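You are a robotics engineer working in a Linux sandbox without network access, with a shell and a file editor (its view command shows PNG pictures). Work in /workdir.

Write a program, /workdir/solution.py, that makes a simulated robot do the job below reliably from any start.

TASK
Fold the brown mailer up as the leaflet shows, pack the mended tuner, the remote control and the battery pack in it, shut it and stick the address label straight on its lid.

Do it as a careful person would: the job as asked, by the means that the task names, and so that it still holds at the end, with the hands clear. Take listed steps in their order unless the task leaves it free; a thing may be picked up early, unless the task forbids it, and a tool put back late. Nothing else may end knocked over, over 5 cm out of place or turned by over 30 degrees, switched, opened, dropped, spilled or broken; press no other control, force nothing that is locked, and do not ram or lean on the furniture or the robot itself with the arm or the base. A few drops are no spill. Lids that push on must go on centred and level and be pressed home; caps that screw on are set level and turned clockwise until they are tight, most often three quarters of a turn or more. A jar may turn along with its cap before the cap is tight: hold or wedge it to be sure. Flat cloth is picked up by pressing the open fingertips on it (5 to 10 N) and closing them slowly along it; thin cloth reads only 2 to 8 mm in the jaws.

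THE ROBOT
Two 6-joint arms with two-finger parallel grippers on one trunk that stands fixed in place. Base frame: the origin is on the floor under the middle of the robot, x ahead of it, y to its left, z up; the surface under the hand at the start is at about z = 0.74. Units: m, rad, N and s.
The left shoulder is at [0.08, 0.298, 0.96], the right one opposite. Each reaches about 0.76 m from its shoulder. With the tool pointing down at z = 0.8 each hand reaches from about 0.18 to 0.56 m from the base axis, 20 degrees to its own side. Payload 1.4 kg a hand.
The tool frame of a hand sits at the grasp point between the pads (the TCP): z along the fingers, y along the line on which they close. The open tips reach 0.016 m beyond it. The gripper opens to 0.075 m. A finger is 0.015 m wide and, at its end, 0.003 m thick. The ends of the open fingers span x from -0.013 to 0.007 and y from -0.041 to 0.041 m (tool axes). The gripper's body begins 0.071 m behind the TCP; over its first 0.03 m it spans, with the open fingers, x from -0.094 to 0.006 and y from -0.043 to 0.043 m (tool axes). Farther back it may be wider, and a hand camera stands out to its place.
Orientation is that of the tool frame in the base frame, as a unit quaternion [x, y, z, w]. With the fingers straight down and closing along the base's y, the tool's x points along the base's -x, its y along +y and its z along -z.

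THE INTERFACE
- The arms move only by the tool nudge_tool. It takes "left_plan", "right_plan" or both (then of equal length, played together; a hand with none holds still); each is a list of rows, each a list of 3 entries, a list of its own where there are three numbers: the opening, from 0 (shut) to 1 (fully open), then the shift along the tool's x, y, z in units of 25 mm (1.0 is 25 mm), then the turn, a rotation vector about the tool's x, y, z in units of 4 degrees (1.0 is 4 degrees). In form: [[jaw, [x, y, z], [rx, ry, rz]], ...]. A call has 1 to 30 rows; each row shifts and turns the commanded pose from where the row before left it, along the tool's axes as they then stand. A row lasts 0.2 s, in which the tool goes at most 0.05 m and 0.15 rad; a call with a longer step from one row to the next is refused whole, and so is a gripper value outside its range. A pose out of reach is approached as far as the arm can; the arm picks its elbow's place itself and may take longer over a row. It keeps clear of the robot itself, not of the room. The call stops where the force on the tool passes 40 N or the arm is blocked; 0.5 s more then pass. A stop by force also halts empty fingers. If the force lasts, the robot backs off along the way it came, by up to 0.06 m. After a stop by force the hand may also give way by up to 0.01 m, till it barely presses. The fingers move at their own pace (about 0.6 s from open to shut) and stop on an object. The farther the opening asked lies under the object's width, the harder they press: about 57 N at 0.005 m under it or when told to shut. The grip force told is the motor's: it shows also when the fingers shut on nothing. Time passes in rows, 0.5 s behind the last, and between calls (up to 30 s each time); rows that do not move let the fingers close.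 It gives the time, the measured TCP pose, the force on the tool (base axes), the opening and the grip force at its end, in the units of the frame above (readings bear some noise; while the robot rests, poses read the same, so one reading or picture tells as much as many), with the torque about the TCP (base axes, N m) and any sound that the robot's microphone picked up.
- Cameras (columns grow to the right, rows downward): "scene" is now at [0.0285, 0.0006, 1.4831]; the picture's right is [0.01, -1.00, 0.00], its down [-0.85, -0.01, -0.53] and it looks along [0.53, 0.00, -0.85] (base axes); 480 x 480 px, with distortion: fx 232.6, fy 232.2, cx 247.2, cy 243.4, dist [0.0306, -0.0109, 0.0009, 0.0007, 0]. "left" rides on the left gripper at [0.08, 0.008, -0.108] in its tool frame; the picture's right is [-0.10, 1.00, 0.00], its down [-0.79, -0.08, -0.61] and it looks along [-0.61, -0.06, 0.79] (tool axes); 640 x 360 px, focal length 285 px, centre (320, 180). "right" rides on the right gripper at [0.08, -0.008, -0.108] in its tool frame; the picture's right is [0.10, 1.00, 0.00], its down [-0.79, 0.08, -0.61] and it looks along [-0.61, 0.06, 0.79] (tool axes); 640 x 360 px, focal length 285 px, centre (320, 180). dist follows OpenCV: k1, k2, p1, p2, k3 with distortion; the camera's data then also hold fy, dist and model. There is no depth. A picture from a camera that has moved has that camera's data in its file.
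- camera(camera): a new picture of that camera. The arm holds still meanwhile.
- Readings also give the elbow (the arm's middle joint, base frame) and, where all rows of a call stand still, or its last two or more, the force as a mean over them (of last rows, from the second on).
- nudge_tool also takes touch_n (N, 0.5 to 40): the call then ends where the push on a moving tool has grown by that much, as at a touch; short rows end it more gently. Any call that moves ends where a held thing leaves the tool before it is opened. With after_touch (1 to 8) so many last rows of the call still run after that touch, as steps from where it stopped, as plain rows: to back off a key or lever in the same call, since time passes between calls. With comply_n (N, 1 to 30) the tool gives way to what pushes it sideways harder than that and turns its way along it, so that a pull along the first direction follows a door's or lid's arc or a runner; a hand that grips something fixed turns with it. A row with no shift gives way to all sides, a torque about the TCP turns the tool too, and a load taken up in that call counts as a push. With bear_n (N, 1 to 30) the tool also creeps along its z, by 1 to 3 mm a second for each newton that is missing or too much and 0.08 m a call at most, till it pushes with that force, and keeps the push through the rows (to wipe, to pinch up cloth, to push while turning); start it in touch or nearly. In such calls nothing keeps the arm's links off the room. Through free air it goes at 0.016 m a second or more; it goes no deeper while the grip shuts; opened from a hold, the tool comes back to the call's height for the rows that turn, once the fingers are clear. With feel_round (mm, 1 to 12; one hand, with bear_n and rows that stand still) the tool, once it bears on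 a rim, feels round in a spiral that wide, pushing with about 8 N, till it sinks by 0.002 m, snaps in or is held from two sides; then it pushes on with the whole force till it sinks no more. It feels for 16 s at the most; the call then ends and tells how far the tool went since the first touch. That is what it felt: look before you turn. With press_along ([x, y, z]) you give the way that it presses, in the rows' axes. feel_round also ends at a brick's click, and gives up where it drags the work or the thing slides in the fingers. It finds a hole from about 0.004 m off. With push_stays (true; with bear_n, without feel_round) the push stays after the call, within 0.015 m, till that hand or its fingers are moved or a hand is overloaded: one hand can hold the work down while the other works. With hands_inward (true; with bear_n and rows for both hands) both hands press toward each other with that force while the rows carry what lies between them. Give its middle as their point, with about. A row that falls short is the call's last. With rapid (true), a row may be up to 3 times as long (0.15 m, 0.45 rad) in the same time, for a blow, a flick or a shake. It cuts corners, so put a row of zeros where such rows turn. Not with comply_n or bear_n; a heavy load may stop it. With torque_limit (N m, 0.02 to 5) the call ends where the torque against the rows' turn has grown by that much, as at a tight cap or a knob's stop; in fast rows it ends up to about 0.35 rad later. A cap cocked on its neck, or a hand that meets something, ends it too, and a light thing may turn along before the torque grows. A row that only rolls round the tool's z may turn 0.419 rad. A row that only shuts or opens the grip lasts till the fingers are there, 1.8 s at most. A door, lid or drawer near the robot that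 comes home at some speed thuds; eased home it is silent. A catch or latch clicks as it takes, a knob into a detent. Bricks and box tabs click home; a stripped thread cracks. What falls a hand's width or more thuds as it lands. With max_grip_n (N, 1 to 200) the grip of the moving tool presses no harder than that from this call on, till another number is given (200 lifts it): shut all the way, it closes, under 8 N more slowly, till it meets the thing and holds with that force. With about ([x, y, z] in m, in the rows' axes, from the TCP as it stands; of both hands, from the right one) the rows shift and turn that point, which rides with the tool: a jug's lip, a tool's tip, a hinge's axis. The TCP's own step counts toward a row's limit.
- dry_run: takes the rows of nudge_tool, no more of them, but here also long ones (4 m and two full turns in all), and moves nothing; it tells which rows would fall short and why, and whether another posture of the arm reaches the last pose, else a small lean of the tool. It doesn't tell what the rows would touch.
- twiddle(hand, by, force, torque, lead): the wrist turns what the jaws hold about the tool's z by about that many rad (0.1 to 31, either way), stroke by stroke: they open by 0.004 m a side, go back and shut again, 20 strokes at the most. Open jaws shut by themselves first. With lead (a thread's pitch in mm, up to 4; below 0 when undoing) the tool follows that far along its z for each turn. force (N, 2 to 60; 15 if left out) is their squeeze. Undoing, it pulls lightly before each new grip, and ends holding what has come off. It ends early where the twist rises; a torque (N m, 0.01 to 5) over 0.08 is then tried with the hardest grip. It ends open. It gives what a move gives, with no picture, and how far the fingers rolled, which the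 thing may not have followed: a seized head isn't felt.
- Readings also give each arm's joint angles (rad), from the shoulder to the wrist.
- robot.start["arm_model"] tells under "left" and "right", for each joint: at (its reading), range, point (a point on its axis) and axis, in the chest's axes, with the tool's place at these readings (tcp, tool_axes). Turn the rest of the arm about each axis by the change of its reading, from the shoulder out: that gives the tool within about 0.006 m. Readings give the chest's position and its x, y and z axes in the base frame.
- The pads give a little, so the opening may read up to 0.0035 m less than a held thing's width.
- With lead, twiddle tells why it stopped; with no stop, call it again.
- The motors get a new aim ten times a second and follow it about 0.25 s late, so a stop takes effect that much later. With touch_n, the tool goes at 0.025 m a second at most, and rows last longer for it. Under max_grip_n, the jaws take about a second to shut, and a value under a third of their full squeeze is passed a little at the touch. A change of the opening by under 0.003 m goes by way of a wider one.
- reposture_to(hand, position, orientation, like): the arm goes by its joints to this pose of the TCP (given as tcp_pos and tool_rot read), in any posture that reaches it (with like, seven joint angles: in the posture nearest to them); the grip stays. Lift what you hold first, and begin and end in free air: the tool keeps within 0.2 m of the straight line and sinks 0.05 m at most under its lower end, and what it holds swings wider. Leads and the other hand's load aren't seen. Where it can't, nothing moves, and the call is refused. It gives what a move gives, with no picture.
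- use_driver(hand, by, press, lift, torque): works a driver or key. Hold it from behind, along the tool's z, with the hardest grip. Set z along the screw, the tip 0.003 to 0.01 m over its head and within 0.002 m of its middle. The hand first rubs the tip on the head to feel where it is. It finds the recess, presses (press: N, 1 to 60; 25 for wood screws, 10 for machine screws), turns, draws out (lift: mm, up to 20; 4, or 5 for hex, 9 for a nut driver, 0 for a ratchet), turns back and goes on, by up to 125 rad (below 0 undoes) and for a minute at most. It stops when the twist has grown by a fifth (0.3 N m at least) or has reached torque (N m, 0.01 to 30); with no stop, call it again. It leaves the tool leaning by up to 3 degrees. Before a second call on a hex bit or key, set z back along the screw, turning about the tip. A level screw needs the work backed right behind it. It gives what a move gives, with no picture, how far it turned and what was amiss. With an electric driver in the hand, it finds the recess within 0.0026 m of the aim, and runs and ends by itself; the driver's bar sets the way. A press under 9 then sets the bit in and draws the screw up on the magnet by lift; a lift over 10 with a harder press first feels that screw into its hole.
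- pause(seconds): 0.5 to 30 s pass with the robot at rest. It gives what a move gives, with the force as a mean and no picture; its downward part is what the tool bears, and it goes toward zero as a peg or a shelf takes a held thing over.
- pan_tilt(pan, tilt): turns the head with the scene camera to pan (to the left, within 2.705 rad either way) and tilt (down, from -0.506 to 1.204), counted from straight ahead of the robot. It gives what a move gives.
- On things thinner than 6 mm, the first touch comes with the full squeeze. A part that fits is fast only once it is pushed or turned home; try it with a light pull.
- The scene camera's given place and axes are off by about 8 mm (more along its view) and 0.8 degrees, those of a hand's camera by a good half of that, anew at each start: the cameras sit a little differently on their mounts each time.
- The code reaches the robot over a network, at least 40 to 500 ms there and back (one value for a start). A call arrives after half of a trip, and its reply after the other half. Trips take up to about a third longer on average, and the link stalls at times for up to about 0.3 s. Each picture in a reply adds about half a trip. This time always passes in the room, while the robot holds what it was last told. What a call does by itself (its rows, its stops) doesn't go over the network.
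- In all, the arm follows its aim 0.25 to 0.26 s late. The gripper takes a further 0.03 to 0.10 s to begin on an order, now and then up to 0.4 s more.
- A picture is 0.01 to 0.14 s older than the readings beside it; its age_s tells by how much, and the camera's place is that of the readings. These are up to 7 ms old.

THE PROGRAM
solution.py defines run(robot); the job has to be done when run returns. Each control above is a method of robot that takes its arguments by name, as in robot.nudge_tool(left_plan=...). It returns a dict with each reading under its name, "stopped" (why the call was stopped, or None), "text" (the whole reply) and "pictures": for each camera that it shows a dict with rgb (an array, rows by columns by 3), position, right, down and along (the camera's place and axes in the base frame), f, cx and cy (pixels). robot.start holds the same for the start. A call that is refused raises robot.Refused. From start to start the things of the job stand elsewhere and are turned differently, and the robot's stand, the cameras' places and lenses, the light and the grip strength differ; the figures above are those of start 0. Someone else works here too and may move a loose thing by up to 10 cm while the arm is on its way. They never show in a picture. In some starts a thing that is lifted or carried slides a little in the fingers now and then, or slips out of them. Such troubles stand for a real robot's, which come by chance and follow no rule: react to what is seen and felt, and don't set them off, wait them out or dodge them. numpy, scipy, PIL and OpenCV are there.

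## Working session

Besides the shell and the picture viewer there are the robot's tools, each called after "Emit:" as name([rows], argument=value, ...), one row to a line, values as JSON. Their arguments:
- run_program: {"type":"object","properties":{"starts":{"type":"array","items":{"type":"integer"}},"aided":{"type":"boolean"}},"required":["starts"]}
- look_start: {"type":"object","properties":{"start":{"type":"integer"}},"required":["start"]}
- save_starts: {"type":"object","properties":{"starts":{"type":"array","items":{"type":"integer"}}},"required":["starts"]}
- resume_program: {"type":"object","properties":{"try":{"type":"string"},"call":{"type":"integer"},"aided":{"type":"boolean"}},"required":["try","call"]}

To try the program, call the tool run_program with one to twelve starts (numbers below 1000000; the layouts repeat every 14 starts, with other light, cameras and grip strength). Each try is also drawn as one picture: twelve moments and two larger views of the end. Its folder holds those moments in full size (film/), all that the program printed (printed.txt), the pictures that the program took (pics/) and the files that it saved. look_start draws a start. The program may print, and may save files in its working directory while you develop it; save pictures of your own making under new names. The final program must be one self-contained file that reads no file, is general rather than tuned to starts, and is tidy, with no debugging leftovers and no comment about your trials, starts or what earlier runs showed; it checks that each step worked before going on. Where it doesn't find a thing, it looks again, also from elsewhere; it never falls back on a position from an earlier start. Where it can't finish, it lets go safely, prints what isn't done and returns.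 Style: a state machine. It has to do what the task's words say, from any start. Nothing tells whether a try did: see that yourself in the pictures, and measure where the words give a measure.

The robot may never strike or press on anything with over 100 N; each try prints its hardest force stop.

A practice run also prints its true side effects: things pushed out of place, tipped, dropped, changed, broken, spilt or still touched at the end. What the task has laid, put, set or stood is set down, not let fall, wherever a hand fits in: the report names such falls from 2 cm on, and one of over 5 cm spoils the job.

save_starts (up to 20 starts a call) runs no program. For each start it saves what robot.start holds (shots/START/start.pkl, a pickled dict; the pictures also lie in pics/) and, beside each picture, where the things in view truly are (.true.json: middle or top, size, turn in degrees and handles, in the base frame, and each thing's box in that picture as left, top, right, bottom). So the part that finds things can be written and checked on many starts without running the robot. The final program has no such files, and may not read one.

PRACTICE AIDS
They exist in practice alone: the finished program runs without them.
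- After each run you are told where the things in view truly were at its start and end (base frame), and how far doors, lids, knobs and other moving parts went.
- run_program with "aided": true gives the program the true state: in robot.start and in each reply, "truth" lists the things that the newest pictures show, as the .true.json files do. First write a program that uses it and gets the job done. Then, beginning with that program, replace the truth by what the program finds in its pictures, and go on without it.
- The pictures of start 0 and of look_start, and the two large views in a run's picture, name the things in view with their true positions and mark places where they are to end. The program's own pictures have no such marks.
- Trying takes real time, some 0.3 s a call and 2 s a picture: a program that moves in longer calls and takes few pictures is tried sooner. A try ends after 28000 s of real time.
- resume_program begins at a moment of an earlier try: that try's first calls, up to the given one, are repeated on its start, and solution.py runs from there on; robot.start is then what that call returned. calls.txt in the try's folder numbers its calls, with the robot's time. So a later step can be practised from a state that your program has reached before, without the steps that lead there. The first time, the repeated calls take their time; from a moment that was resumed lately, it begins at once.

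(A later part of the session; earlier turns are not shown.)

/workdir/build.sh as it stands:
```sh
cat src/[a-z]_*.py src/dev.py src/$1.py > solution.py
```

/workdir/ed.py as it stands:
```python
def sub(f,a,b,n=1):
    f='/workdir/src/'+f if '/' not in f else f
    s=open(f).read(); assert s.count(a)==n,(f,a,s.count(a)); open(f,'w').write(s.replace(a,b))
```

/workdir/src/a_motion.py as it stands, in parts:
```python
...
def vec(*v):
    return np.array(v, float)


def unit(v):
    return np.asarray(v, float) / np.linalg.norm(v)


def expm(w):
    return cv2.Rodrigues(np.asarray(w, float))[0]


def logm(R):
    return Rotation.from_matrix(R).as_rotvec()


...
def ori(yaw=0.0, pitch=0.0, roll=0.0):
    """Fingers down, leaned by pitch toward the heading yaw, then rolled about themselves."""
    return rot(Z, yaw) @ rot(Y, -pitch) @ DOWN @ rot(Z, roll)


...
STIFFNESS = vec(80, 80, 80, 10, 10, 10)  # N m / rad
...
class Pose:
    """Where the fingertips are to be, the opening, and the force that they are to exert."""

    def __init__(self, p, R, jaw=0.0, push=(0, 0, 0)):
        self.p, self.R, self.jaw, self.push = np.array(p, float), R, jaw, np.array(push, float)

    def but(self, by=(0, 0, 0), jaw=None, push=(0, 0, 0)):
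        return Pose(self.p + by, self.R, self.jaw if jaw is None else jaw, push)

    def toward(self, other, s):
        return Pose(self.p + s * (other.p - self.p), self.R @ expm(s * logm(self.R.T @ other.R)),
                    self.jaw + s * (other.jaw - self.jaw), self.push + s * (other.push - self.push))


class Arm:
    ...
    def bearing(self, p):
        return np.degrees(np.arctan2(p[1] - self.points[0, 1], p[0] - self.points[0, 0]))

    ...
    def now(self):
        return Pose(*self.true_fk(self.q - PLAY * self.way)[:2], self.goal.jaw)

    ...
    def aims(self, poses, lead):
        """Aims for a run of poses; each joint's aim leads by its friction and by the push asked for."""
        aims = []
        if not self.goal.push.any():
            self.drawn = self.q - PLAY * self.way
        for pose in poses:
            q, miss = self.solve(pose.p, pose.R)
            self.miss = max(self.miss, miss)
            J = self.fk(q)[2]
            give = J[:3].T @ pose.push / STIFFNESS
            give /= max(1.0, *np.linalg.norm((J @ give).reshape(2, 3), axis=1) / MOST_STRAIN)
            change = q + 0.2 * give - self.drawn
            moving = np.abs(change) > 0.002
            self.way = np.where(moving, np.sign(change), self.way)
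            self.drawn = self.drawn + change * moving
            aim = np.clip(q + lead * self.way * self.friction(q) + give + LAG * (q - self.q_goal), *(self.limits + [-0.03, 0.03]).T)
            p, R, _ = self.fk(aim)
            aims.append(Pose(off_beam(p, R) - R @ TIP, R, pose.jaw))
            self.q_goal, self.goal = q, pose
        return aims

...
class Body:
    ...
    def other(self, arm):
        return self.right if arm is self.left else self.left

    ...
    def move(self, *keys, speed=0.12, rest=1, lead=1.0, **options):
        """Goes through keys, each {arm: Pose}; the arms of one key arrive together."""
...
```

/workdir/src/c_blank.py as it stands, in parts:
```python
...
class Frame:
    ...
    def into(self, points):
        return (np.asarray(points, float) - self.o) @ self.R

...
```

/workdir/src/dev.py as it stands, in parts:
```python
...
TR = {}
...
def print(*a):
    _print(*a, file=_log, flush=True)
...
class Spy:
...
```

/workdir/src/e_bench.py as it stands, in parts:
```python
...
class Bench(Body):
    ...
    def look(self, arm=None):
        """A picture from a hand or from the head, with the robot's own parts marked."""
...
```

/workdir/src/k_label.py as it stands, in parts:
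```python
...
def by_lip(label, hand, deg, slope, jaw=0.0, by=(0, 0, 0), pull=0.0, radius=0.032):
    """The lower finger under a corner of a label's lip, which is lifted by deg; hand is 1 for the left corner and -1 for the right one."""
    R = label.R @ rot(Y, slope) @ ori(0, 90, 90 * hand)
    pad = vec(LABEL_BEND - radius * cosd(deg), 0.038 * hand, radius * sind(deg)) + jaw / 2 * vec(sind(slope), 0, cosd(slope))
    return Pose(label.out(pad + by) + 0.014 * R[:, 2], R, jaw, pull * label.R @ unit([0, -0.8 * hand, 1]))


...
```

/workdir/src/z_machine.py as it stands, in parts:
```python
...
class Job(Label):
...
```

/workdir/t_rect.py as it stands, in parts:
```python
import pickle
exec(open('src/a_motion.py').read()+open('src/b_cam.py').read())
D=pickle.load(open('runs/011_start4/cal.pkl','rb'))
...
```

```bash
cd /workdir && python3 - <<'E'
from ed import sub
f='a_motion.py'
sub(f,'''    """Where the fingertips are to be, the opening, and the force that they are to exert."""

    def __init__(self, p, R, jaw=0.0, push=(0, 0, 0)):
        self.p, self.R, self.jaw, self.push = np.array(p, float), R, jaw, np.array(push, float)

    def but(self, by=(0, 0, 0), jaw=None, push=(0, 0, 0)):
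        return Pose(self.p + by, self.R, self.jaw if jaw is None else jaw, push)
''','''    """Where the fingertips are to be, the opening, and the force and moment that they are to exert."""

    def __init__(self, p, R, jaw=0.0, push=(0, 0, 0), twist=(0, 0, 0)):
        self.p, self.R, self.jaw, self.push, self.twist = vec(*p), R, jaw, vec(*push), vec(*twist)

    def but(self, by=(0, 0, 0), jaw=None, push=(0, 0, 0), twist=(0, 0, 0)):
        return Pose(self.p + by, self.R, self.jaw if jaw is None else jaw, push, twist)
''')
sub(f,'''        return Pose(self.p + s * (other.p - self.p), self.R @ expm(s * logm(self.R.T @ other.R)),
                    self.jaw + s * (other.jaw - self.jaw), self.push + s * (other.push - self.push))''','''        return Pose(self.p + s * (other.p - self.p), self.R @ expm(s * logm(self.R.T @ other.R)), self.jaw + s * (other.jaw - self.jaw),
                    self.push + s * (other.push - self.push), self.twist + s * (other.twist - self.twist))''')
sub(f,"give = J[:3].T @ pose.push / STIFFNESS","give = J.T @ np.r_[pose.push, pose.twist] / STIFFNESS")
E
cat > src/exp71.py <<'E'
def run(robot):
    j=Job(Spy(robot));L,R=j.left,j.right
    Body.move=_move
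    j.move({R:Pose((0.3,-0.36,0.92),ori(30,10),0.04)},speed=0.2);j.look()
    t=TR['address label'];F=Frame([*t['centre'][:2],0.815],t['yaw']+90);f0=vec(*TR['label feeder']['centre'])
    hand=1 if R.bearing(F.o)<F.yaw else -1
    o=(0,0.003*hand,0)
    j.move({R: by_lip(F, hand, 10, 70, 0.04, (-0.03, 0, 0.05))}, speed=0.18)
    j.move({R: by_lip(F, hand, 10, 70, 0.04, (-0.03, 0, 0.002))})
    j.move(*[{R: by_lip(F, hand, deg, 70, 0.04,o)} for deg in (14, 30, 45, 65)], speed=0.03)
    j.move({R: by_lip(F, hand, 70, 70,0,o)}, speed=0.02, rest=3)
    P=by_lip(F,hand,75,75,0,o);j.move({R:P})
    def see(tag):
        j.look(R);a,b=TR['address label'],TR['label feeder']
        print(j.robot.n,tag,(F.into(R.now.p)*1e3).round(),np.degrees(F.R.T@logm(R.now.R@P.R.T)).round(),(F.R.T@R.force).round(),(F.R.T@j.reply['right_torque']).round(2),'label',a['tilt'],a['centre'][2],'feeder',b['tilt'],((b['centre']-f0)*1e3).round())
        return 2 if abs(a['tilt']-b['tilt'])>3 or a['centre'][2]-b['centre'][2]>0.06 else 1 if b['tilt']>1 else 0
    see('shut %d'%hand)
    V={'roll':[((0,0,6),(m*hand,0,0)) for m in (0.2,0.4,0.6,0.8,1.0)],
       'yaw':[((0,0,6),(0,0,m*hand)) for m in (0.3,0.6,0.9,0,-0.3,-0.6,-0.9)],
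       'pure':[((0,0,0),(m*hand,0,0)) for m in (0.4,0.8,1.2,0,-0.8,-1.2)],
       'side':[((0,-m*hand,1),(0,0,0)) for m in (6,9,12)],
       'base':[(m*unit([0,-0.8*hand,1]),(0,0,0)) for m in (8,11,14,17)]}
    k=int(np.argmin([np.hypot(*(F.o[:2]-c)) for c in ((.34,-.39),(.27,-.47),(.30,-.36),(.28,-.46),(.39,-.34),(.32,-.22))]))
    order=[['base','roll','yaw','pure'],['yaw','side','roll','pure'],['pure','roll','yaw','base'],['side','base','roll','yaw'],['roll','yaw','pure','base'],['roll','pure','yaw','base']][k]
    for name in order:
        for f,m in V[name]:
            j.move({R:P.but(push=F.R@vec(*f),twist=F.R@vec(*m))},speed=0.04);r=see(f'{name} {np.round(f)} {m}')
            if r: break
        if r==2: break
        j.move({R:P},speed=0.04)
    else: return
    for z in (0.02,0.04,0.07,0.1): j.move({R:P.but(z*Z)},speed=0.04);see(f'lift {z}')
E
bash build.sh exp71
```

```text
(no output)
```

Emit:
run_program(starts=[33,36,38,35,0,37], aided=true)

```text
start 33: the program ran to its end; ended at 52 s after 47 calls; force stops 0; side effects: parcel label is still touched; picture: runs/100_start33/film.png
truly, at the start (base frame, m): brown mailer middle [0.38, 0.066, 0.742], turned -75.0 degrees; mended tuner middle [0.548, 0.339, 0.749], turned -13.0 degrees; brown mailer inside top [0.384, 0.067, 0.743], turned -75.0 degrees; remote control middle [0.345, 0.345, 0.748], turned -88.0 degrees; battery pack middle [0.688, 0.307, 0.748], turned -116.0 degrees; address label middle [0.344, -0.385, 0.815], turned -93.0 degrees; brown mailer left outer wall middle [0.344, 0.201, 0.742], turned to 0.1 degrees (shut 90.0, open 0.0); brown mailer left wall top middle [0.334, 0.239, 0.742], turned to -0.0 degrees (shut 90.0, open 0.0); brown mailer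 front wall middle [0.283, 0.039, 0.741], turned to 0.0 degrees (shut 90.0, open 0.0); brown mailer left inner wall middle [0.323, 0.277, 0.742], turned to -0.0 degrees (shut 90.0, open 0.0); brown mailer right front ear middle [0.318, -0.085, 0.742], turned to 0.0 degrees (shut 90.0, open 0.0); brown mailer left front ear middle [0.251, 0.164, 0.741], turned to -0.0 degrees (shut 90.0, open 0.0); brown mailer left back ear middle [0.443, 0.216, 0.742], turned to 0.0 degrees (shut 90.0, open 0.0); brown mailer right outer wall middle [0.417, -0.07, 0.742], turned to 0.0 degrees (shut 90.0, open 0.0); brown mailer right wall top middle [0.427, -0.108, 0.742], turned to -0.0 degrees (shut 90.0, open 0.0); brown mailer back wall middle [0.477, 0.092, 0.742], turned to -0.0 degrees (shut 90.0, open 0.0)
truly, at the end (base frame, m): brown mailer middle [0.38, 0.066, 0.742], turned -75.0 degrees; mended tuner middle [0.548, 0.339, 0.749], turned -13.0 degrees; brown mailer inside top [0.384, 0.067, 0.743], turned -75.0 degrees; remote control middle [0.345, 0.345, 0.748], turned -88.0 degrees; battery pack middle [0.688, 0.307, 0.748], turned -116.0 degrees; address label middle [0.327, -0.383, 0.896], turned -99.0 degrees; label feeder middle [0.377, -0.387, 0.777], turned -93.0 degrees; brown mailer left outer wall middle [0.344, 0.201, 0.742], turned to 0.1 degrees (shut 90.0, open 0.0); brown mailer left wall top middle [0.334, 0.239, 0.742], turned to -0.0 degrees (shut 90.0, open 0.0); brown mailer left inner wall middle [0.323, 0.277, 0.742], turned to -0.0 degrees (shut 90.0, open 0.0); brown mailer left front ear middle [0.251, 0.164, 0.741], turned to -0.0 degrees (shut 90.0, open 0.0); brown mailer left back ear middle [0.443, 0.216, 0.742], turned to 0.0 degrees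 (shut 90.0, open 0.0); brown mailer front wall middle [0.283, 0.039, 0.741], turned to 0.0 degrees (shut 90.0, open 0.0); brown mailer back wall middle [0.477, 0.092, 0.742], turned to -0.0 degrees (shut 90.0, open 0.0); brown mailer left lid wing middle [0.542, 0.233, 0.741], turned to 0.0 degrees (shut 90.0, open 0.0); brown mailer right inner wall middle [0.437, -0.146, 0.742], turned to -0.0 degrees (shut 90.0, open 0.0)
truly, parts that move: brown mailer left outer wall turns from 90 (shut) to 0 (open) degrees: 0.1 at the start, 0.1 to 0.1 on the way, 0.1 at the end; brown mailer left wall top turns from 90 (shut) to 0 (open) degrees: -0 at the start, -0 to -0 on the way, -0 at the end; brown mailer front wall turns from 90 (shut) to 0 (open) degrees: 0 at the start, 0 to 0 on the way, 0 at the end; brown mailer left inner wall turns from 90 (shut) to 0 (open) degrees: -0 at the start, -0 to -0 on the way, -0 at the end; brown mailer right front ear turns from 90 (shut) to 0 (open) degrees: 0 at the start, 0 to 0 on the way, 0 at the end; brown mailer left front ear turns from 90 (shut) to 0 (open) degrees: -0 at the start, -0 to -0 on the way, -0 at the end; brown mailer left back ear turns from 90 (shut) to 0 (open) degrees: 0 at the start, 0 to 0 on the way, 0 at the end; brown mailer right outer wall turns from 90 (shut) to 0 (open) degrees: 0 at the start, 0 to 0 on the way, 0 at the end

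start 36: the program ran to its end; ended at 41 s after 39 calls; force stops 0; side effects: parcel label is still touched; picture: runs/100_start36/film.png
truly, at the start (base frame, m): brown mailer middle [0.266, -0.03, 0.741], turned -121.0 degrees; mended tuner middle [0.439, 0.241, 0.749], turned -176.0 degrees; brown mailer inside top [0.269, -0.032, 0.743], turned -121.0 degrees; remote control middle [0.244, 0.238, 0.748], turned -72.0 degrees; battery pack middle [0.496, 0.155, 0.748], turned 26.0 degrees; address label middle [0.265, -0.473, 0.815], turned -90.0 degrees; brown mailer right outer wall middle [0.194, -0.15, 0.741], turned to -0.0 degrees (shut 90.0, open 0.0); brown mailer right back ear middle [0.285, -0.191, 0.741], turned to 0.0 degrees (shut 90.0, open 0.0); brown mailer left front ear middle [0.246, 0.132, 0.741], turned to -0.0 degrees (shut 90.0, open 0.0); brown mailer back wall middle [0.352, -0.081, 0.741], turned to -0.0 degrees (shut 90.0, open 0.0); brown mailer left wall top middle [0.358, 0.125, 0.741], turned to 0.0 degrees (shut 90.0, open 0.0); brown mailer left outer wall middle [0.337, 0.09, 0.741], turned to -0.0 degrees (shut 90.0, open 0.0); brown mailer right wall top middle [0.174, -0.184, 0.741], turned to 0.0 degrees (shut 90.0, open 0.0); brown mailer left inner wall middle [0.378, 0.158, 0.741], turned to 0.0 degrees (shut 90.0, open 0.0); brown mailer front wall middle [0.18, 0.021, 0.741], turned to 0.0 degrees (shut 90.0, open 0.0); brown mailer right inner wall middle [0.154, -0.218, 0.741], turned to 0.0 degrees (shut 90.0, open 0.0)
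truly, at the end (base frame, m): brown mailer middle [0.266, -0.03, 0.741], turned -121.0 degrees; mended tuner middle [0.439, 0.241, 0.749], turned -176.0 degrees; brown mailer inside top [0.269, -0.032, 0.743], turned -121.0 degrees; remote control middle [0.244, 0.238, 0.748], turned -72.0 degrees; battery pack middle [0.496, 0.155, 0.748], turned 26.0 degrees; address label middle [0.252, -0.469, 0.896], turned -99.0 degrees; label feeder middle [0.299, -0.472, 0.777], turned -90.0 degrees; brown mailer left front ear middle [0.246, 0.132, 0.741], turned to -0.0 degrees (shut 90.0, open 0.0); brown mailer left wall top middle [0.358, 0.125, 0.741], turned to 0.0 degrees (shut 90.0, open 0.0); brown mailer left outer wall middle [0.337, 0.09, 0.741], turned to -0.0 degrees (shut 90.0, open 0.0); brown mailer left inner wall middle [0.378, 0.158, 0.741], turned to 0.0 degrees (shut 90.0, open 0.0); brown mailer right inner wall middle [0.154, -0.218, 0.741], turned to 0.0 degrees (shut 90.0, open 0.0); brown mailer right lid wing middle [0.376, -0.235, 0.741], turned to 0.0 degrees (shut 90.0, open 0.0); brown mailer right back ear middle [0.285, -0.191, 0.741], turned to 0.0 degrees (shut 90.0, open 0.0); brown mailer left back ear middle [0.417, 0.03, 0.741], turned to 0.0 degrees (shut 90.0, open 0.0); brown mailer front wall middle [0.18, 0.021, 0.741], turned to 0.0 degrees (shut 90.0, open 0.0)
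truly, parts that move: brown mailer right outer wall turns from 90 (shut) to 0 (open) degrees: -0 at the start, -0 to -0 on the way, -0 at the end; brown mailer right back ear turns from 90 (shut) to 0 (open) degrees: 0 at the start, 0 to 0 on the way, 0 at the end; brown mailer left front ear turns from 90 (shut) to 0 (open) degrees: -0 at the start, -0 to -0 on the way, -0 at the end; brown mailer back wall turns from 90 (shut) to 0 (open) degrees: -0 at the start, -0 to -0 on the way, -0 at the end; brown mailer left wall top turns from 90 (shut) to 0 (open) degrees: 0 at the start, 0 to 0 on the way, 0 at the end; brown mailer left outer wall turns from 90 (shut) to 0 (open) degrees: -0 at the start, -0 to -0 on the way, -0 at the end; brown mailer right wall top turns from 90 (shut) to 0 (open) degrees: 0 at the start, 0 to 0 on the way, 0 at the end; brown mailer left inner wall turns from 90 (shut) to 0 (open) degrees: 0 at the start, 0 to 0 on the way, 0 at the end

start 38: the program ran to its end; ended at 84 s after 80 calls; force stops 0; side effects: parcel label is still touched; picture: runs/100_start38/film.png
truly, at the start (base frame, m): brown mailer middle [0.368, 0.023, 0.741], turned -72.0 degrees; mended tuner middle [0.511, 0.296, 0.749], turned -34.0 degrees; brown mailer inside top [0.372, 0.024, 0.743], turned -72.0 degrees; remote control middle [0.314, 0.327, 0.748], turned 59.0 degrees; battery pack middle [0.631, 0.276, 0.748], turned -116.0 degrees; address label middle [0.297, -0.359, 0.815], turned -102.0 degrees; brown mailer left inner wall middle [0.301, 0.231, 0.741], turned to 0.0 degrees (shut 90.0, open 0.0); brown mailer left wall top middle [0.313, 0.194, 0.741], turned to 0.0 degrees (shut 90.0, open 0.0); brown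 mailer left outer wall middle [0.325, 0.156, 0.741], turned to 0.0 degrees (shut 90.0, open 0.0); brown mailer left back ear middle [0.423, 0.176, 0.741], turned to 0.0 degrees (shut 90.0, open 0.0); brown mailer left front ear middle [0.234, 0.115, 0.741], turned to -0.0 degrees (shut 90.0, open 0.0); brown mailer front wall middle [0.273, -0.008, 0.741], turned to 0.0 degrees (shut 90.0, open 0.0); brown mailer right front ear middle [0.314, -0.13, 0.741], turned to -0.0 degrees (shut 90.0, open 0.0); brown mailer right outer wall middle [0.412, -0.11, 0.741], turned to -0.0 degrees (shut 90.0, open 0.0); brown mailer left lid wing middle [0.521, 0.198, 0.741], turned to 0.0 degrees (shut 90.0, open 0.0); brown mailer right wall top middle [0.424, -0.148, 0.741], turned to 0.0 degrees (shut 90.0, open 0.0)
truly, at the end (base frame, m): brown mailer middle [0.368, 0.023, 0.741], turned -72.0 degrees; mended tuner middle [0.511, 0.296, 0.749], turned -34.0 degrees; brown mailer inside top [0.372, 0.024, 0.743], turned -72.0 degrees; remote control middle [0.314, 0.327, 0.748], turned 59.0 degrees; battery pack middle [0.631, 0.276, 0.748], turned -116.0 degrees; address label middle [0.297, -0.362, 0.831], turned -101.0 degrees; label feeder middle [0.329, -0.366, 0.777], turned -101.0 degrees; brown mailer right front ear middle [0.314, -0.13, 0.741], turned to -0.0 degrees (shut 90.0, open 0.0); brown mailer left inner wall middle [0.301, 0.231, 0.741], turned to 0.0 degrees (shut 90.0, open 0.0); brown mailer right inner wall middle [0.436, -0.186, 0.741], turned to 0.0 degrees (shut 90.0, open 0.0); brown mailer left wall top middle [0.313, 0.194, 0.741], turned to 0.0 degrees (shut 90.0, open 0.0); brown mailer left outer wall middle [0.325, 0.156, 0.741], turned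 to 0.0 degrees (shut 90.0, open 0.0); brown mailer right wall top middle [0.424, -0.148, 0.741], turned to 0.0 degrees (shut 90.0, open 0.0); brown mailer left back ear middle [0.423, 0.176, 0.741], turned to 0.0 degrees (shut 90.0, open 0.0); brown mailer right outer wall middle [0.412, -0.11, 0.741], turned to -0.0 degrees (shut 90.0, open 0.0); brown mailer left front ear middle [0.234, 0.115, 0.741], turned to -0.0 degrees (shut 90.0, open 0.0)
truly, parts that move: brown mailer left inner wall turns from 90 (shut) to 0 (open) degrees: 0 at the start, 0 to 0 on the way, 0 at the end; brown mailer left wall top turns from 90 (shut) to 0 (open) degrees: 0 at the start, 0 to 0 on the way, 0 at the end; brown mailer left outer wall turns from 90 (shut) to 0 (open) degrees: 0 at the start, 0 to 0 on the way, 0 at the end; brown mailer left back ear turns from 90 (shut) to 0 (open) degrees: 0 at the start, 0 to 0 on the way, 0 at the end; brown mailer left front ear turns from 90 (shut) to 0 (open) degrees: -0 at the start, -0 to -0 on the way, -0 at the end; brown mailer front wall turns from 90 (shut) to 0 (open) degrees: 0 at the start, 0 to 0 on the way, 0 at the end; brown mailer right front ear turns from 90 (shut) to 0 (open) degrees: -0 at the start, -0 to -0 on the way, -0 at the end; brown mailer right outer wall turns from 90 (shut) to 0 (open) degrees: -0 at the start, -0 to -0 on the way, -0 at the end

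start 35: the program ran to its end; ended at 60 s after 42 calls; force stops 0; side effects: parcel label is still touched; picture: runs/100_start35/film.png
truly, at the start (base frame, m): brown mailer middle [0.339, -0.079, 0.741], turned -87.0 degrees; mended tuner middle [0.462, 0.175, 0.749], turned 24.0 degrees; brown mailer inside top [0.343, -0.079, 0.743], turned -87.0 degrees; remote control middle [0.224, 0.223, 0.748], turned -91.0 degrees; battery pack middle [0.563, 0.225, 0.748], turned -43.0 degrees; address label middle [0.284, -0.462, 0.815], turned -100.0 degrees; brown mailer left wall top middle [0.33, 0.101, 0.741], turned to 0.0 degrees (shut 90.0, open 0.0); brown mailer left inner wall middle [0.329, 0.14, 0.741], turned to 0.0 degrees (shut 90.0, open 0.0); brown mailer left outer wall middle [0.332, 0.061, 0.741], turned to 0.0 degrees (shut 90.0, open 0.0); brown mailer left front ear middle [0.234, 0.045, 0.741], turned to -0.0 degrees (shut 90.0, open 0.0); brown mailer left back ear middle [0.432, 0.054, 0.741], turned to 0.0 degrees (shut 90.0, open 0.0); brown mailer right front ear middle [0.245, -0.212, 0.741], turned to -0.0 degrees (shut 90.0, open 0.0); brown mailer right outer wall middle [0.345, -0.219, 0.741], turned to -0.0 degrees (shut 90.0, open 0.0); brown mailer front wall middle [0.238, -0.084, 0.741], turned to 0.0 degrees (shut 90.0, open 0.0); brown mailer right wall top middle [0.347, -0.259, 0.741], turned to 0.0 degrees (shut 90.0, open 0.0); brown mailer right inner wall middle [0.348, -0.298, 0.741], turned to 0.0 degrees (shut 90.0, open 0.0)
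truly, at the end (base frame, m): brown mailer middle [0.339, -0.079, 0.741], turned -87.0 degrees; mended tuner middle [0.462, 0.175, 0.749], turned 24.0 degrees; brown mailer inside top [0.343, -0.079, 0.743], turned -87.0 degrees; remote control middle [0.224, 0.223, 0.748], turned -91.0 degrees; battery pack middle [0.563, 0.225, 0.748], turned -43.0 degrees; address label middle [0.264, -0.457, 0.89], turned -100.0 degrees; label feeder middle [0.317, -0.468, 0.777], turned -100.0 degrees; brown mailer left wall top middle [0.33, 0.101, 0.741], turned to 0.0 degrees (shut 90.0, open 0.0); brown mailer left inner wall middle [0.329, 0.14, 0.741], turned to 0.0 degrees (shut 90.0, open 0.0); brown mailer left outer wall middle [0.332, 0.061, 0.741], turned to 0.0 degrees (shut 90.0, open 0.0); brown mailer left front ear middle [0.234, 0.045, 0.741], turned to -0.0 degrees (shut 90.0, open 0.0); brown mailer right inner wall middle [0.348, -0.298, 0.741], turned to 0.0 degrees (shut 90.0, open 0.0); brown mailer left back ear middle [0.432, 0.054, 0.741], turned to 0.0 degrees (shut 90.0, open 0.0); brown mailer right wall top middle [0.347, -0.259, 0.741], turned to 0.0 degrees (shut 90.0, open 0.0); brown mailer right front ear middle [0.245, -0.212, 0.741], turned to -0.0 degrees (shut 90.0, open 0.0); brown mailer right outer wall middle [0.345, -0.219, 0.741], turned to -0.0 degrees (shut 90.0, open 0.0)
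truly, parts that move: brown mailer left wall top turns from 90 (shut) to 0 (open) degrees: 0 at the start, 0 to 0 on the way, 0 at the end; brown mailer left inner wall turns from 90 (shut) to 0 (open) degrees: 0 at the start, 0 to 0 on the way, 0 at the end; brown mailer left outer wall turns from 90 (shut) to 0 (open) degrees: 0 at the start, 0 to 0 on the way, 0 at the end; brown mailer left front ear turns from 90 (shut) to 0 (open) degrees: -0 at the start, -0 to -0 on the way, -0 at the end; brown mailer left back ear turns from 90 (shut) to 0 (open) degrees: 0 at the start, 0 to 0 on the way, 0 at the end; brown mailer right front ear turns from 90 (shut) to 0 (open) degrees: -0 at the start, -0 to -0 on the way, -0 at the end; brown mailer right outer wall turns from 90 (shut) to 0 (open) degrees: -0 at the start, -0 to -0 on the way, -0 at the end; brown mailer front wall turns from 90 (shut) to 0 (open) degrees: 0 at the start, 0 to 0 on the way, 0 at the end

start 0: the program ran to its end; ended at 77 s after 81 calls; force stops 0; side effects: none; picture: runs/100_start0/film.png
truly, at the start (base frame, m): brown mailer middle [0.385, 0.107, 0.741], turned -63.0 degrees; mended tuner middle [0.776, 0.331, 0.749], turned -32.0 degrees; brown mailer inside top [0.389, 0.109, 0.743], turned -63.0 degrees; remote control middle [0.377, 0.381, 0.748], turned -113.0 degrees; battery pack middle [0.595, 0.393, 0.748], turned 91.0 degrees; address label middle [0.394, -0.341, 0.815], turned -92.0 degrees; brown mailer left wall top middle [0.304, 0.268, 0.741], turned to 0.0 degrees (shut 90.0, open 0.0); brown mailer left inner wall middle [0.286, 0.303, 0.741], turned to 0.0 degrees (shut 90.0, open 0.0); brown mailer left outer wall middle [0.322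, 0.232, 0.741], turned to 0.0 degrees (shut 90.0, open 0.0); brown mailer front wall middle [0.296, 0.062, 0.741], turned to 0.0 degrees (shut 90.0, open 0.0); brown mailer left front ear middle [0.239, 0.177, 0.741], turned to -0.0 degrees (shut 90.0, open 0.0); brown mailer right front ear middle [0.355, -0.052, 0.741], turned to -0.0 degrees (shut 90.0, open 0.0); brown mailer left back ear middle [0.416, 0.267, 0.741], turned to 0.0 degrees (shut 90.0, open 0.0); brown mailer right outer wall middle [0.449, -0.018, 0.741], turned to -0.0 degrees (shut 90.0, open 0.0); brown mailer right wall top middle [0.467, -0.053, 0.741], turned to 0.0 degrees (shut 90.0, open 0.0); brown mailer back wall middle [0.475, 0.153, 0.741], turned to -0.0 degrees (shut 90.0, open 0.0)
truly, at the end (base frame, m): brown mailer middle [0.385, 0.107, 0.741], turned -63.0 degrees; mended tuner middle [0.776, 0.331, 0.749], turned -32.0 degrees; brown mailer inside top [0.389, 0.109, 0.743], turned -63.0 degrees; remote control middle [0.377, 0.381, 0.748], turned -113.0 degrees; battery pack middle [0.595, 0.393, 0.748], turned 91.0 degrees; address label middle [0.394, -0.341, 0.815], turned -92.0 degrees; label feeder middle [0.427, -0.342, 0.777], turned -92.0 degrees; brown mailer left wall top middle [0.304, 0.268, 0.741], turned to 0.0 degrees (shut 90.0, open 0.0); brown mailer left inner wall middle [0.286, 0.303, 0.741], turned to 0.0 degrees (shut 90.0, open 0.0); brown mailer left outer wall middle [0.322, 0.232, 0.741], turned to 0.0 degrees (shut 90.0, open 0.0); brown mailer left front ear middle [0.239, 0.177, 0.741], turned to -0.0 degrees (shut 90.0, open 0.0); brown mailer left back ear middle [0.416, 0.267, 0.741], turned to 0.0 degrees (shut 90.0, open 0.0); brown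 mailer right inner wall middle [0.484, -0.088, 0.741], turned to 0.0 degrees (shut 90.0, open 0.0); brown mailer right front ear middle [0.355, -0.052, 0.741], turned to -0.0 degrees (shut 90.0, open 0.0); green t-shirt middle [0.628, -0.356, 0.763], its own corners (two of the hem, then the upper outer ends) [[0.696, -0.296, 0.746], [0.612, -0.377, 0.742], [0.585, -0.191, 0.741], [0.75, -0.264, 0.742]], the middle of its top edge [0.644, -0.22, 0.748], 21% lying open; brown mailer right wall top middle [0.467, -0.053, 0.741], turned to 0.0 degrees (shut 90.0, open 0.0)
truly, parts that move: brown mailer left wall top turns from 90 (shut) to 0 (open) degrees: 0 at the start, 0 to 0 on the way, 0 at the end; brown mailer left inner wall turns from 90 (shut) to 0 (open) degrees: 0 at the start, 0 to 0 on the way, 0 at the end; brown mailer left outer wall turns from 90 (shut) to 0 (open) degrees: 0 at the start, 0 to 0 on the way, 0 at the end; brown mailer front wall turns from 90 (shut) to 0 (open) degrees: 0 at the start, 0 to 0 on the way, 0 at the end; brown mailer left front ear turns from 90 (shut) to 0 (open) degrees: -0 at the start, -0 to -0 on the way, -0 at the end; brown mailer right front ear turns from 90 (shut) to 0 (open) degrees: -0 at the start, -0 to -0 on the way, -0 at the end; brown mailer left back ear turns from 90 (shut) to 0 (open) degrees: 0 at the start, 0 to 0 on the way, 0 at the end; brown mailer right outer wall turns from 90 (shut) to 0 (open) degrees: -0 at the start, -0 to -0 on the way, -0 at the end

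start 37: the program ran to its end; ended at 45 s after 38 calls; force stops 0; side effects: parcel label is still touched; picture: runs/100_start37/film.png
truly, at the start (base frame, m): brown mailer middle [0.355, 0.123, 0.741], turned -97.0 degrees; mended tuner middle [0.639, 0.32, 0.749], turned -2.0 degrees; brown mailer inside top [0.359, 0.123, 0.743], turned -97.0 degrees; remote control middle [0.323, 0.42, 0.748], turned -74.0 degrees; battery pack middle [0.601, 0.417, 0.748], turned -97.0 degrees; address label middle [0.317, -0.223, 0.815], turned -112.0 degrees; brown mailer left front ear middle [0.273, 0.264, 0.741], turned to -0.0 degrees (shut 90.0, open 0.0); brown mailer right front ear middle [0.24, 0.008, 0.741], turned to -0.0 degrees (shut 90.0, open 0.0); brown mailer right outer wall middle [0.337, -0.016, 0.741], turned to 0.0 degrees (shut 90.0, open 0.0); brown mailer right wall top middle [0.332, -0.055, 0.741], turned to 0.0 degrees (shut 90.0, open 0.0); brown mailer right inner wall middle [0.327, -0.094, 0.741], turned to 0.0 degrees (shut 90.0, open 0.0); brown mailer left outer wall middle [0.373, 0.262, 0.741], turned to -0.0 degrees (shut 90.0, open 0.0); brown mailer left wall top middle [0.378, 0.302, 0.741], turned to 0.0 degrees (shut 90.0, open 0.0); brown mailer left inner wall middle [0.383, 0.341, 0.741], turned to 0.0 degrees (shut 90.0, open 0.0); brown mailer front wall middle [0.255, 0.136, 0.741], turned to 0.0 degrees (shut 90.0, open 0.0); brown mailer right back ear middle [0.437, -0.017, 0.741], turned to 0.0 degrees (shut 90.0, open 0.0)
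truly, at the end (base frame, m): brown mailer middle [0.355, 0.123, 0.741], turned -97.0 degrees; mended tuner middle [0.639, 0.32, 0.749], turned -2.0 degrees; brown mailer inside top [0.359, 0.123, 0.743], turned -97.0 degrees; remote control middle [0.323, 0.42, 0.748], turned -74.0 degrees; battery pack middle [0.601, 0.417, 0.748], turned -97.0 degrees; address label middle [0.299, -0.218, 0.897], turned -109.0 degrees; label feeder middle [0.347, -0.236, 0.777], turned -111.0 degrees; brown mailer left front ear middle [0.273, 0.264, 0.741], turned to -0.0 degrees (shut 90.0, open 0.0); brown mailer left outer wall middle [0.373, 0.262, 0.741], turned to -0.0 degrees (shut 90.0, open 0.0); brown mailer left wall top middle [0.378, 0.302, 0.741], turned to 0.0 degrees (shut 90.0, open 0.0); brown mailer left inner wall middle [0.383, 0.341, 0.741], turned to 0.0 degrees (shut 90.0, open 0.0); brown mailer right inner wall middle [0.327, -0.094, 0.741], turned to 0.0 degrees (shut 90.0, open 0.0); brown mailer front wall middle [0.255, 0.136, 0.741], turned to 0.0 degrees (shut 90.0, open 0.0); brown mailer right wall top middle [0.332, -0.055, 0.741], turned to 0.0 degrees (shut 90.0, open 0.0); brown mailer left back ear middle [0.47, 0.239, 0.741], turned to 0.0 degrees (shut 90.0, open 0.0); brown mailer right outer wall middle [0.337, -0.016, 0.741], turned to 0.0 degrees (shut 90.0, open 0.0)
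truly, parts that move: brown mailer left front ear turns from 90 (shut) to 0 (open) degrees: -0 at the start, -0 to -0 on the way, -0 at the end; brown mailer right front ear turns from 90 (shut) to 0 (open) degrees: -0 at the start, -0 to -0 on the way, -0 at the end; brown mailer right outer wall turns from 90 (shut) to 0 (open) degrees: 0 at the start, 0 to 0 on the way, 0 at the end; brown mailer right wall top turns from 90 (shut) to 0 (open) degrees: 0 at the start, 0 to 0 on the way, 0 at the end; brown mailer right inner wall turns from 90 (shut) to 0 (open) degrees: 0 at the start, 0 to 0 on the way, 0 at the end; brown mailer left outer wall turns from 90 (shut) to 0 (open) degrees: -0 at the start, -0 to -0 on the way, -0 at the end; brown mailer left wall top turns from 90 (shut) to 0 (open) degrees: 0 at the start, 0 to 0 on the way, 0 at the end; brown mailer left inner wall turns from 90 (shut) to 0 (open) degrees: 0 at the start, 0 to 0 on the way, 0 at the end
```

```bash
cd /workdir; for r in runs/100_*; do echo == $r; cut -c1-170 $r/log.txt | tr -s ' ' | sed 's/\. / /g;s/\.\]/]/g'; done
```

```text
== runs/100_start0
10 shut 1 [-24 41 15] [ 0 1 -0] [-3 -1 -1] [ 0.01 -0.02 0.03] label 0 0.815 feeder 0 [0 0 0]
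13 roll [0 0 6] (0.2, 0, 0) [-2 47 34] [ 2 -5 -0] [-1 1 -1] [-0.07 0.06 0.01] label 0 0.815 feeder 0 [0 0 0]
16 roll [0 0 6] (0.4, 0, 0) [-0 49 36] [ 3 -5 -0] [-0 -1 -1] [-0.03 0.03 0.03] label 0 0.815 feeder 0 [0 0 0]
19 roll [0 0 6] (0.6, 0, 0) [ 0 53 37] [ 4 -5 -0] [-0 -0 -2] [-0.08 -0 0.02] label 0 0.815 feeder 0 [0 0 0]
22 roll [0 0 6] (0.8, 0, 0) [ 1 57 39] [ 6 -5 0] [-1 -0 -1] [-0.06 0.01 -0.02] label 0 0.815 feeder 0 [0 0 0]
25 roll [0 0 6] (1.0, 0, 0) [ 1 59 40] [ 6 -5 -0] [ 1 -1 -2] [-0.08 0.02 -0.01] label 0 0.815 feeder 0 [0 0 0]
29 yaw [0 0 6] (0, 0, 0.3) [-3 47 33] [ 1 -5 2] [ 0 -0 -2] [-0.01 0.08 -0.05] label 0 0.815 feeder 0 [0 0 0]
32 yaw [0 0 6] (0, 0, 0.6) [-3 48 33] [ 1 -5 4] [-1 0 -3] [-0.05 0.06 -0.02] label 0 0.815 feeder 0 [0 0 0]
35 yaw [0 0 6] (0, 0, 0.9) [-4 51 33] [ 1 -5 6] [-1 -0 -3] [-0.06 0.04 -0.03] label 0 0.815 feeder 0 [0 0 0]
38 yaw [0 0 6] (0, 0, 0) [ 0 46 34] [ 1 -5 0] [-1 -0 -2] [0.06 0.05 0.07] label 0 0.815 feeder 0 [0 0 0]
42 yaw [0 0 6] (0, 0, -0.3) [ 2 44 34] [ 1 -5 -2] [ 0 1 -2] [0.02 0.06 0.03] label 0 0.815 feeder 0 [0 0 0]
45 yaw [0 0 6] (0, 0, -0.6) [ 4 37 35] [ 1 -5 -4] [ 1 0 -2] [0.06 0.07 0.06] label 0 0.815 feeder 0 [0 0 0]
48 yaw [0 0 6] (0, 0, -0.9) [ 6 35 36] [ 1 -5 -6] [-0 -0 -2] [0.06 0.02 0.06] label 0 0.815 feeder 0 [0 0 0]
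52 pure [0 0 0] (0.4, 0, 0) [-22 48 18] [ 2 -0 -0] [ 1 -0 -2] [-0.07 0.09 0.05] label 0 0.815 feeder 0 [0 0 0]
55 pure [0 0 0] (0.8, 0, 0) [-23 51 19] [ 3 0 -0] [ 1 1 -3] [-0.03 -0.06 -0.03] label 0 0.815 feeder 0 [0 0 0]
58 pure [0 0 0] (1.2, 0, 0) [-25 57 21] [ 5 0 -0] [-1 0 -2] [-0.07 -0.02 -0.03] label 0 0.815 feeder 0 [0 0 0]
61 pure [0 0 0] (0, 0, 0) [-21 41 18] [ 0 -0 0] [ 0 1 -2] [ 0.07 0.04 -0.02] label 0 0.815 feeder 0 [0 0 0]
64 pure [0 0 0] (-0.8, 0, 0) [-22 26 15] [-4 0 0] [-1 1 -2] [ 0.06 -0.03 0 ] label 0 0.815 feeder 0 [0 0 0]
67 pure [0 0 0] (-1.2, 0, 0) [-25 24 13] [-5 1 0] [ 4 -1 0] [ 0.04 -0.05 0.05] label 0 0.815 feeder 0 [0 0 0]
71 base [ 0 -5 6] (0, 0, 0) [ 3 24 30] [-4 -5 -2] [ 1 0 -2] [0.06 0.03 0.03] label 0 0.815 feeder 0 [0 0 0]
74 base [ 0 -7 9] (0, 0, 0) [13 12 38] [-5 -7 -4] [-0 0 -2] [0.04 0 0.06] label 0 0.815 feeder 0 [0 0 0]
77 base [ 0 -9 11] (0, 0, 0) [20 5 45] [-7 -9 -5] [ 1 1 -2] [0.04 0.08 0.05] label 0 0.815 feeder 0 [0 0 0]
80 base [ 0 -11 13] (0, 0, 0) [28 -4 53] [ -8 -11 -6] [ 0 1 -2] [0.05 0.06 0.04] label 0 0.815 feeder 0 [0 0 0]
== runs/100_start33
10 shut 1 [-24 42 17] [-1 0 3] [-4 -2 2] [-0.08 -0.05 0.41] label 0 0.831 feeder 0 [0 0 0]
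13 base [ 0 -5 6] (0, 0, 0) [-24 41 16] [-1 0 2] [ 0 6 -11] [0.36 0.06 0.54] label 0 0.831 feeder 0 [0 0 1]
16 base [ 0 -7 9] (0, 0, 0) [-22 40 17] [-1 0 2] [-1 5 -9] [0.29 0.06 0.63] label 0 0.831 feeder 0 [0 0 0]
19 base [ 0 -9 11] (0, 0, 0) [-23 40 17] [-1 0 2] [ -1 6 -11] [0.55 0.08 0.72] label 0 0.831 feeder 0 [0 0 1]
22 base [ 0 -11 13] (0, 0, 0) [-22 39 18] [-1 0 2] [ -1 8 -12] [0.46 0.15 0.69] label 0 0.831 feeder 0 [0 0 1]
26 roll [0 0 6] (0.2, 0, 0) [-23 42 17] [-0 0 2] [ 3 -2 -4] [-0.04 0.17 0.55] label 0 0.831 feeder 0 [0 0 0]
29 roll [0 0 6] (0.4, 0, 0) [-23 42 17] [-0 -0 2] [ 3 -2 -8] [-0.01 0.14 0.49] label 0 0.831 feeder 0 [0 0 0]
32 roll [0 0 6] (0.6, 0, 0) [-23 42 18] [ 0 -0 2] [-0 -3 -2] [-0.22 0.09 0.41] label 2 0.832 feeder 0 [0 0 0]
35 roll [0 0 6] (0.8, 0, 0) [-23 43 20] [ 1 -1 2] [ 1 -3 -2] [-0.22 0.05 0.6 ] label 4 0.833 feeder 0 [0 0 0]
38 lift 0.02 [-21 40 36] [ 0 -0 -0] [ 1 1 -2] [ 0.07 -0.06 0.01] label 23 0.841 feeder 0 [0 0 0]
41 lift 0.04 [-22 40 57] [-0 0 -0] [-0 -1 -3] [ 0.04 -0.06 -0.02] label 41 0.852 feeder 0 [0 0 0]
44 lift 0.07 [-21 41 87] [0 0 0] [ 1 -0 -2] [-0.04 -0.02 -0.04] label 78 0.868 feeder 0 [0 0 0]
47 lift 0.1 [-22 41 115] [0 0 0] [ 1 1 -2] [-0.04 0.02 -0.05] label 78 0.896 feeder 0 [0 0 0]
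== runs/100_start35
10 shut 1 [-17 42 24] [ 1 -1 -1] [-4 2 5] [-0.15 -0.05 -0.1 ] label 0 0.831 feeder 0 [0 0 0]
13 side [ 0 -6 1] (0, 0, 0) [-17 40 23] [ 1 -1 -1] [-6 7 6] [ 0.14 -0.07 -0.22] label 0 0.831 feeder 0 [0 0 0]
16 side [ 0 -9 1] (0, 0, 0) [-15 40 24] [ 0 -1 -1] [-3 11 4] [ 0.18 0.03 -0.16] label 0 0.831 feeder 0 [0 0 0]
19 side [ 0 -12 1] (0, 0, 0) [-14 38 25] [ 0 -1 -1] [-0 10 3] [ 0.32 -0.01 -0.21] label 0 0.832 feeder 0 [0 0 0]
23 base [ 0 -5 6] (0, 0, 0) [-15 40 24] [ 0 -1 -1] [-0 5 -4] [ 0.24 -0.02 -0.16] label 0 0.831 feeder 0 [0 0 0]
26 base [ 0 -7 9] (0, 0, 0) [-15 40 25] [ 0 -1 -1] [-1 6 -5] [ 0.27 -0.04 -0.15] label 0 0.831 feeder 0 [0 0 0]
30 base [ 0 -9 11] (0, 0, 0) [ 25 -13 51] [-11 -10 -3] [ 1 -0 -1] [0.06 0.01 0.07] label 33 0.844 feeder 0 [0 0 0]
33 lift 0.02 [-17 38 41] [-0 -1 -0] [ 1 -1 -0] [-0.03 -0.01 -0.03] label 21 0.84 feeder 0 [0 0 0]
36 lift 0.04 [-23 42 57] [ 0 0 -0] [ 0 2 -3] [-0.1 0 -0.06] label 34 0.848 feeder 0 [0 0 0]
39 lift 0.07 [-23 43 86] [ 0 0 -0] [-1 0 -2] [-0.08 -0.02 -0.05] label 69 0.863 feeder 0 [0 0 0]
42 lift 0.1 [-22 42 116] [ 0 0 -0] [ 0 2 -2] [-0.06 -0.03 -0.05] label 81 0.89 feeder 0 [0 0 0]
== runs/100_start36
 !! right hand out of reach, approached as far as the arm can: row 3 (row 3: the arm would meet the robot's body; short by 0.013 m and 0.052 rad)
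 !! right hand out of reach, approached as far as the arm can: row 1 (row 1: the arm would meet the robot's body; short by 0.016 m and 0.035 rad)
12 shut 1 [-29 37 18] [-2 1 5] [-5 0 3] [-0.15 0.03 0.83] label 0 0.831 feeder 0 [1 1 0]
15 yaw [0 0 6] (0, 0, 0.3) [-28 38 19] [-2 1 5] [-2 -2 -4] [0.05 0.15 0.45] label 0 0.831 feeder 0 [1 1 0]
18 yaw [0 0 6] (0, 0, 0.6) [-28 39 19] [-2 1 5] [-3 -2 -4] [-0.03 0.14 0.28] label 0 0.831 feeder 0 [1 1 0]
21 yaw [0 0 6] (0, 0, 0.9) [-28 39 19] [-2 1 6] [-3 -1 -3] [-0.08 0.15 -0.06] label 0 0.832 feeder 0 [1 1 0]
24 yaw [0 0 6] (0, 0, 0) [-26 38 21] [-2 1 4] [-2 -0 -1] [-0.08 0.09 0.62] label 3 0.832 feeder 0 [1 1 0]
27 yaw [0 0 6] (0, 0, -0.3) [-26 38 23] [-2 1 3] [-1 -0 -2] [-0.05 0.14 0.89] label 5 0.833 feeder 0 [1 1 0]
30 lift 0.02 [-26 38 36] [-1 1 1] [ 1 1 -2] [-0.11 0 0.07] label 21 0.84 feeder 0 [1 1 0]
33 lift 0.04 [-22 40 57] [ 0 0 -0] [ 0 0 -2] [-0.08 0 0.07] label 39 0.851 feeder 0 [1 1 0]
36 lift 0.07 [-23 43 87] [ 0 0 -0] [ 0 -0 -2] [-0.03 0 -0.01] label 79 0.866 feeder 0 [1 1 0]
39 lift 0.1 [-21 41 118] [ 0 0 -0] [ 0 -0 -2] [-0.03 0.03 0.03] label 80 0.896 feeder 0 [1 1 0]
== runs/100_start37
10 shut -1 [-21 -41 17] [ 0 -0 -1] [-1 -2 0] [-0.03 -0.08 -0.14] label 0 0.831 feeder 0 [0 0 0]
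13 roll [0 0 6] (-0.2, 0, 0) [-21 -41 18] [-0 -0 -0] [ 1 1 -10] [-0.18 0.02 -0.23] label 0 0.831 feeder 0 [ 0 -1 1]
16 roll [0 0 6] (-0.4, 0, 0) [-21 -42 18] [-0 -0 -0] [ 1 3 -10] [-0.2 0.03 -0.22] label 0 0.831 feeder 0 [ 0 -1 1]
19 roll [0 0 6] (-0.6, 0, 0) [-21 -43 18] [-1 0 -0] [ 1 3 -11] [-0.13 0.09 -0.23] label 0 0.831 feeder 0 [ 0 -1 1]
22 roll [0 0 6] (-0.8, 0, 0) [-22 -44 18] [-1 0 -0] [ 2 3 -11] [-0.13 0.11 -0.2 ] label 0 0.831 feeder 0 [ 0 -1 0]
26 roll [0 0 6] (-1.0, 0, 0) [-16 -62 29] [-6 -2 1] [ 0 1 -2] [ 0.11 -0.02 -0.05] label 13 0.838 feeder 0 [ 0 -1 0]
29 lift 0.02 [-22 -44 37] [-0 0 0] [-0 1 -3] [-0.05 -0.09 0.03] label 23 0.841 feeder 0 [ 0 -1 0]
32 lift 0.04 [-23 -42 57] [-0 0 0] [-0 -1 -2] [ 0.02 -0 0.05] label 41 0.851 feeder 0 [ 0 -1 0]
35 lift 0.07 [-22 -42 86] [-0 0 0] [ 0 0 -2] [ 0.02 -0.02 0.08] label 80 0.867 feeder 0 [ 0 -1 0]
38 lift 0.1 [-22 -42 117] [-0 0 -0] [-1 1 -1] [ 0.06 -0.02 0.01] label 80 0.897 feeder 0 [ 0 -1 0]
== runs/100_start38
10 shut 1 [-20 40 22] [ 0 0 -0] [-2 -1 4] [-0.12 0.02 -0.09] label 0 0.831 feeder 0 [0 0 0]
13 pure [0 0 0] (0.4, 0, 0) [-21 41 22] [ 0 0 -1] [-2 -5 12] [-0.45 0.14 -0.02] label 0 0.831 feeder 0 [0 0 0]
16 pure [0 0 0] (0.8, 0, 0) [-21 41 22] [ 1 0 -1] [-2 -4 14] [-0.31 0.16 -0.06] label 0 0.831 feeder 0 [0 0 0]
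19 pure [0 0 0] (1.2, 0, 0) [-20 42 22] [ 1 0 -1] [-4 -6 13] [-0.51 0.15 -0.11] label 0 0.831 feeder 0 [0 0 0]
22 pure [0 0 0] (0, 0, 0) [-20 40 21] [ 0 -0 -0] [-3 -2 13] [-0.26 0.14 -0.18] label 0 0.831 feeder 0 [0 0 0]
25 pure [0 0 0] (-0.8, 0, 0) [-20 40 21] [-0 -0 -0] [-3 0 13] [-0.04 0.1 -0.34] label 0 0.831 feeder 0 [0 0 0]
28 pure [0 0 0] (-1.2, 0, 0) [-20 39 21] [-1 -0 0] [-4 -0 14] [ 0.44 0.07 -0.29] label 0 0.831 feeder 0 [0 0 0]
32 roll [0 0 6] (0.2, 0, 0) [-19 42 23] [ 1 -0 -0] [-1 -1 -4] [ 0.01 0.1 -0.04] label 0 0.831 feeder 0 [0 0 0]
35 roll [0 0 6] (0.4, 0, 0) [-19 42 23] [ 1 -0 -0] [-2 -0 -5] [-0.04 0.04 0.01] label 0 0.831 feeder 0 [0 0 0]
38 roll [0 0 6] (0.6, 0, 0) [-19 42 23] [ 1 -0 -1] [-1 -2 -5] [-0.01 0.11 0.04] label 0 0.831 feeder 0 [0 0 0]
41 roll [0 0 6] (0.8, 0, 0) [-20 43 23] [ 1 -0 -1] [ 0 -2 -4] [-0.08 0.1 0.08] label 0 0.831 feeder 0 [0 0 0]
44 roll [0 0 6] (1.0, 0, 0) [-20 43 23] [ 1 -0 -1] [-0 -3 -4] [-0.11 0.12 0.14] label 0 0.831 feeder 0 [0 0 0]
48 yaw [0 0 6] (0, 0, 0.3) [-20 42 22] [ 0 -0 0] [-1 -3 -4] [ 0.07 0.08 -0.34] label 0 0.831 feeder 0 [0 0 0]
51 yaw [0 0 6] (0, 0, 0.6) [-19 42 22] [ 0 -0 1] [-1 -2 -4] [ 0.06 0.07 -0.53] label 0 0.831 feeder 0 [0 0 0]
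54 yaw [0 0 6] (0, 0, 0.9) [-20 42 22] [ 0 -0 1] [ 0 -3 -5] [ 0.14 0.11 -0.69] label 0 0.831 feeder 0 [0 0 0]
57 yaw [0 0 6] (0, 0, 0) [-19 42 22] [ 1 -0 -0] [-1 1 -4] [ 0.13 0.07 -0.03] label 0 0.831 feeder 0 [0 0 0]
60 yaw [0 0 6] (0, 0, -0.3) [-19 42 22] [ 1 -0 -1] [-2 1 -3] [-0 0.06 0.11] label 0 0.831 feeder 0 [0 0 0]
63 yaw [0 0 6] (0, 0, -0.6) [-19 42 22] [ 1 -0 -1] [-1 1 -3] [0.05 0.01 0.32] label 0 0.831 feeder 0 [0 0 0]
66 yaw [0 0 6] (0, 0, -0.9) [-19 41 22] [ 1 -0 -2] [-1 -0 -3] [0.04 0.06 0.54] label 0 0.831 feeder 0 [0 0 0]
70 base [ 0 -5 6] (0, 0, 0) [-19 40 22] [ 0 -0 -1] [-3 6 -4] [ 0.25 0.04 -0.1 ] label 0 0.831 feeder 0 [0 0 0]
73 base [ 0 -7 9] (0, 0, 0) [-18 40 23] [ 0 -1 -1] [-2 5 -8] [ 0.44 0.07 -0.06] label 0 0.831 feeder 0 [0 0 0]
76 base [ 0 -9 11] (0, 0, 0) [-18 39 23] [-0 -1 -1] [-2 7 -6] [0.4 0.12 0.04] label 0 0.831 feeder 0 [0 0 0]
79 base [ 0 -11 13] (0, 0, 0) [-18 39 23] [-0 -1 -1] [-2 6 -8] [0.48 0.06 0.17] label 0 0.831 feeder 0 [0 0 0]
```

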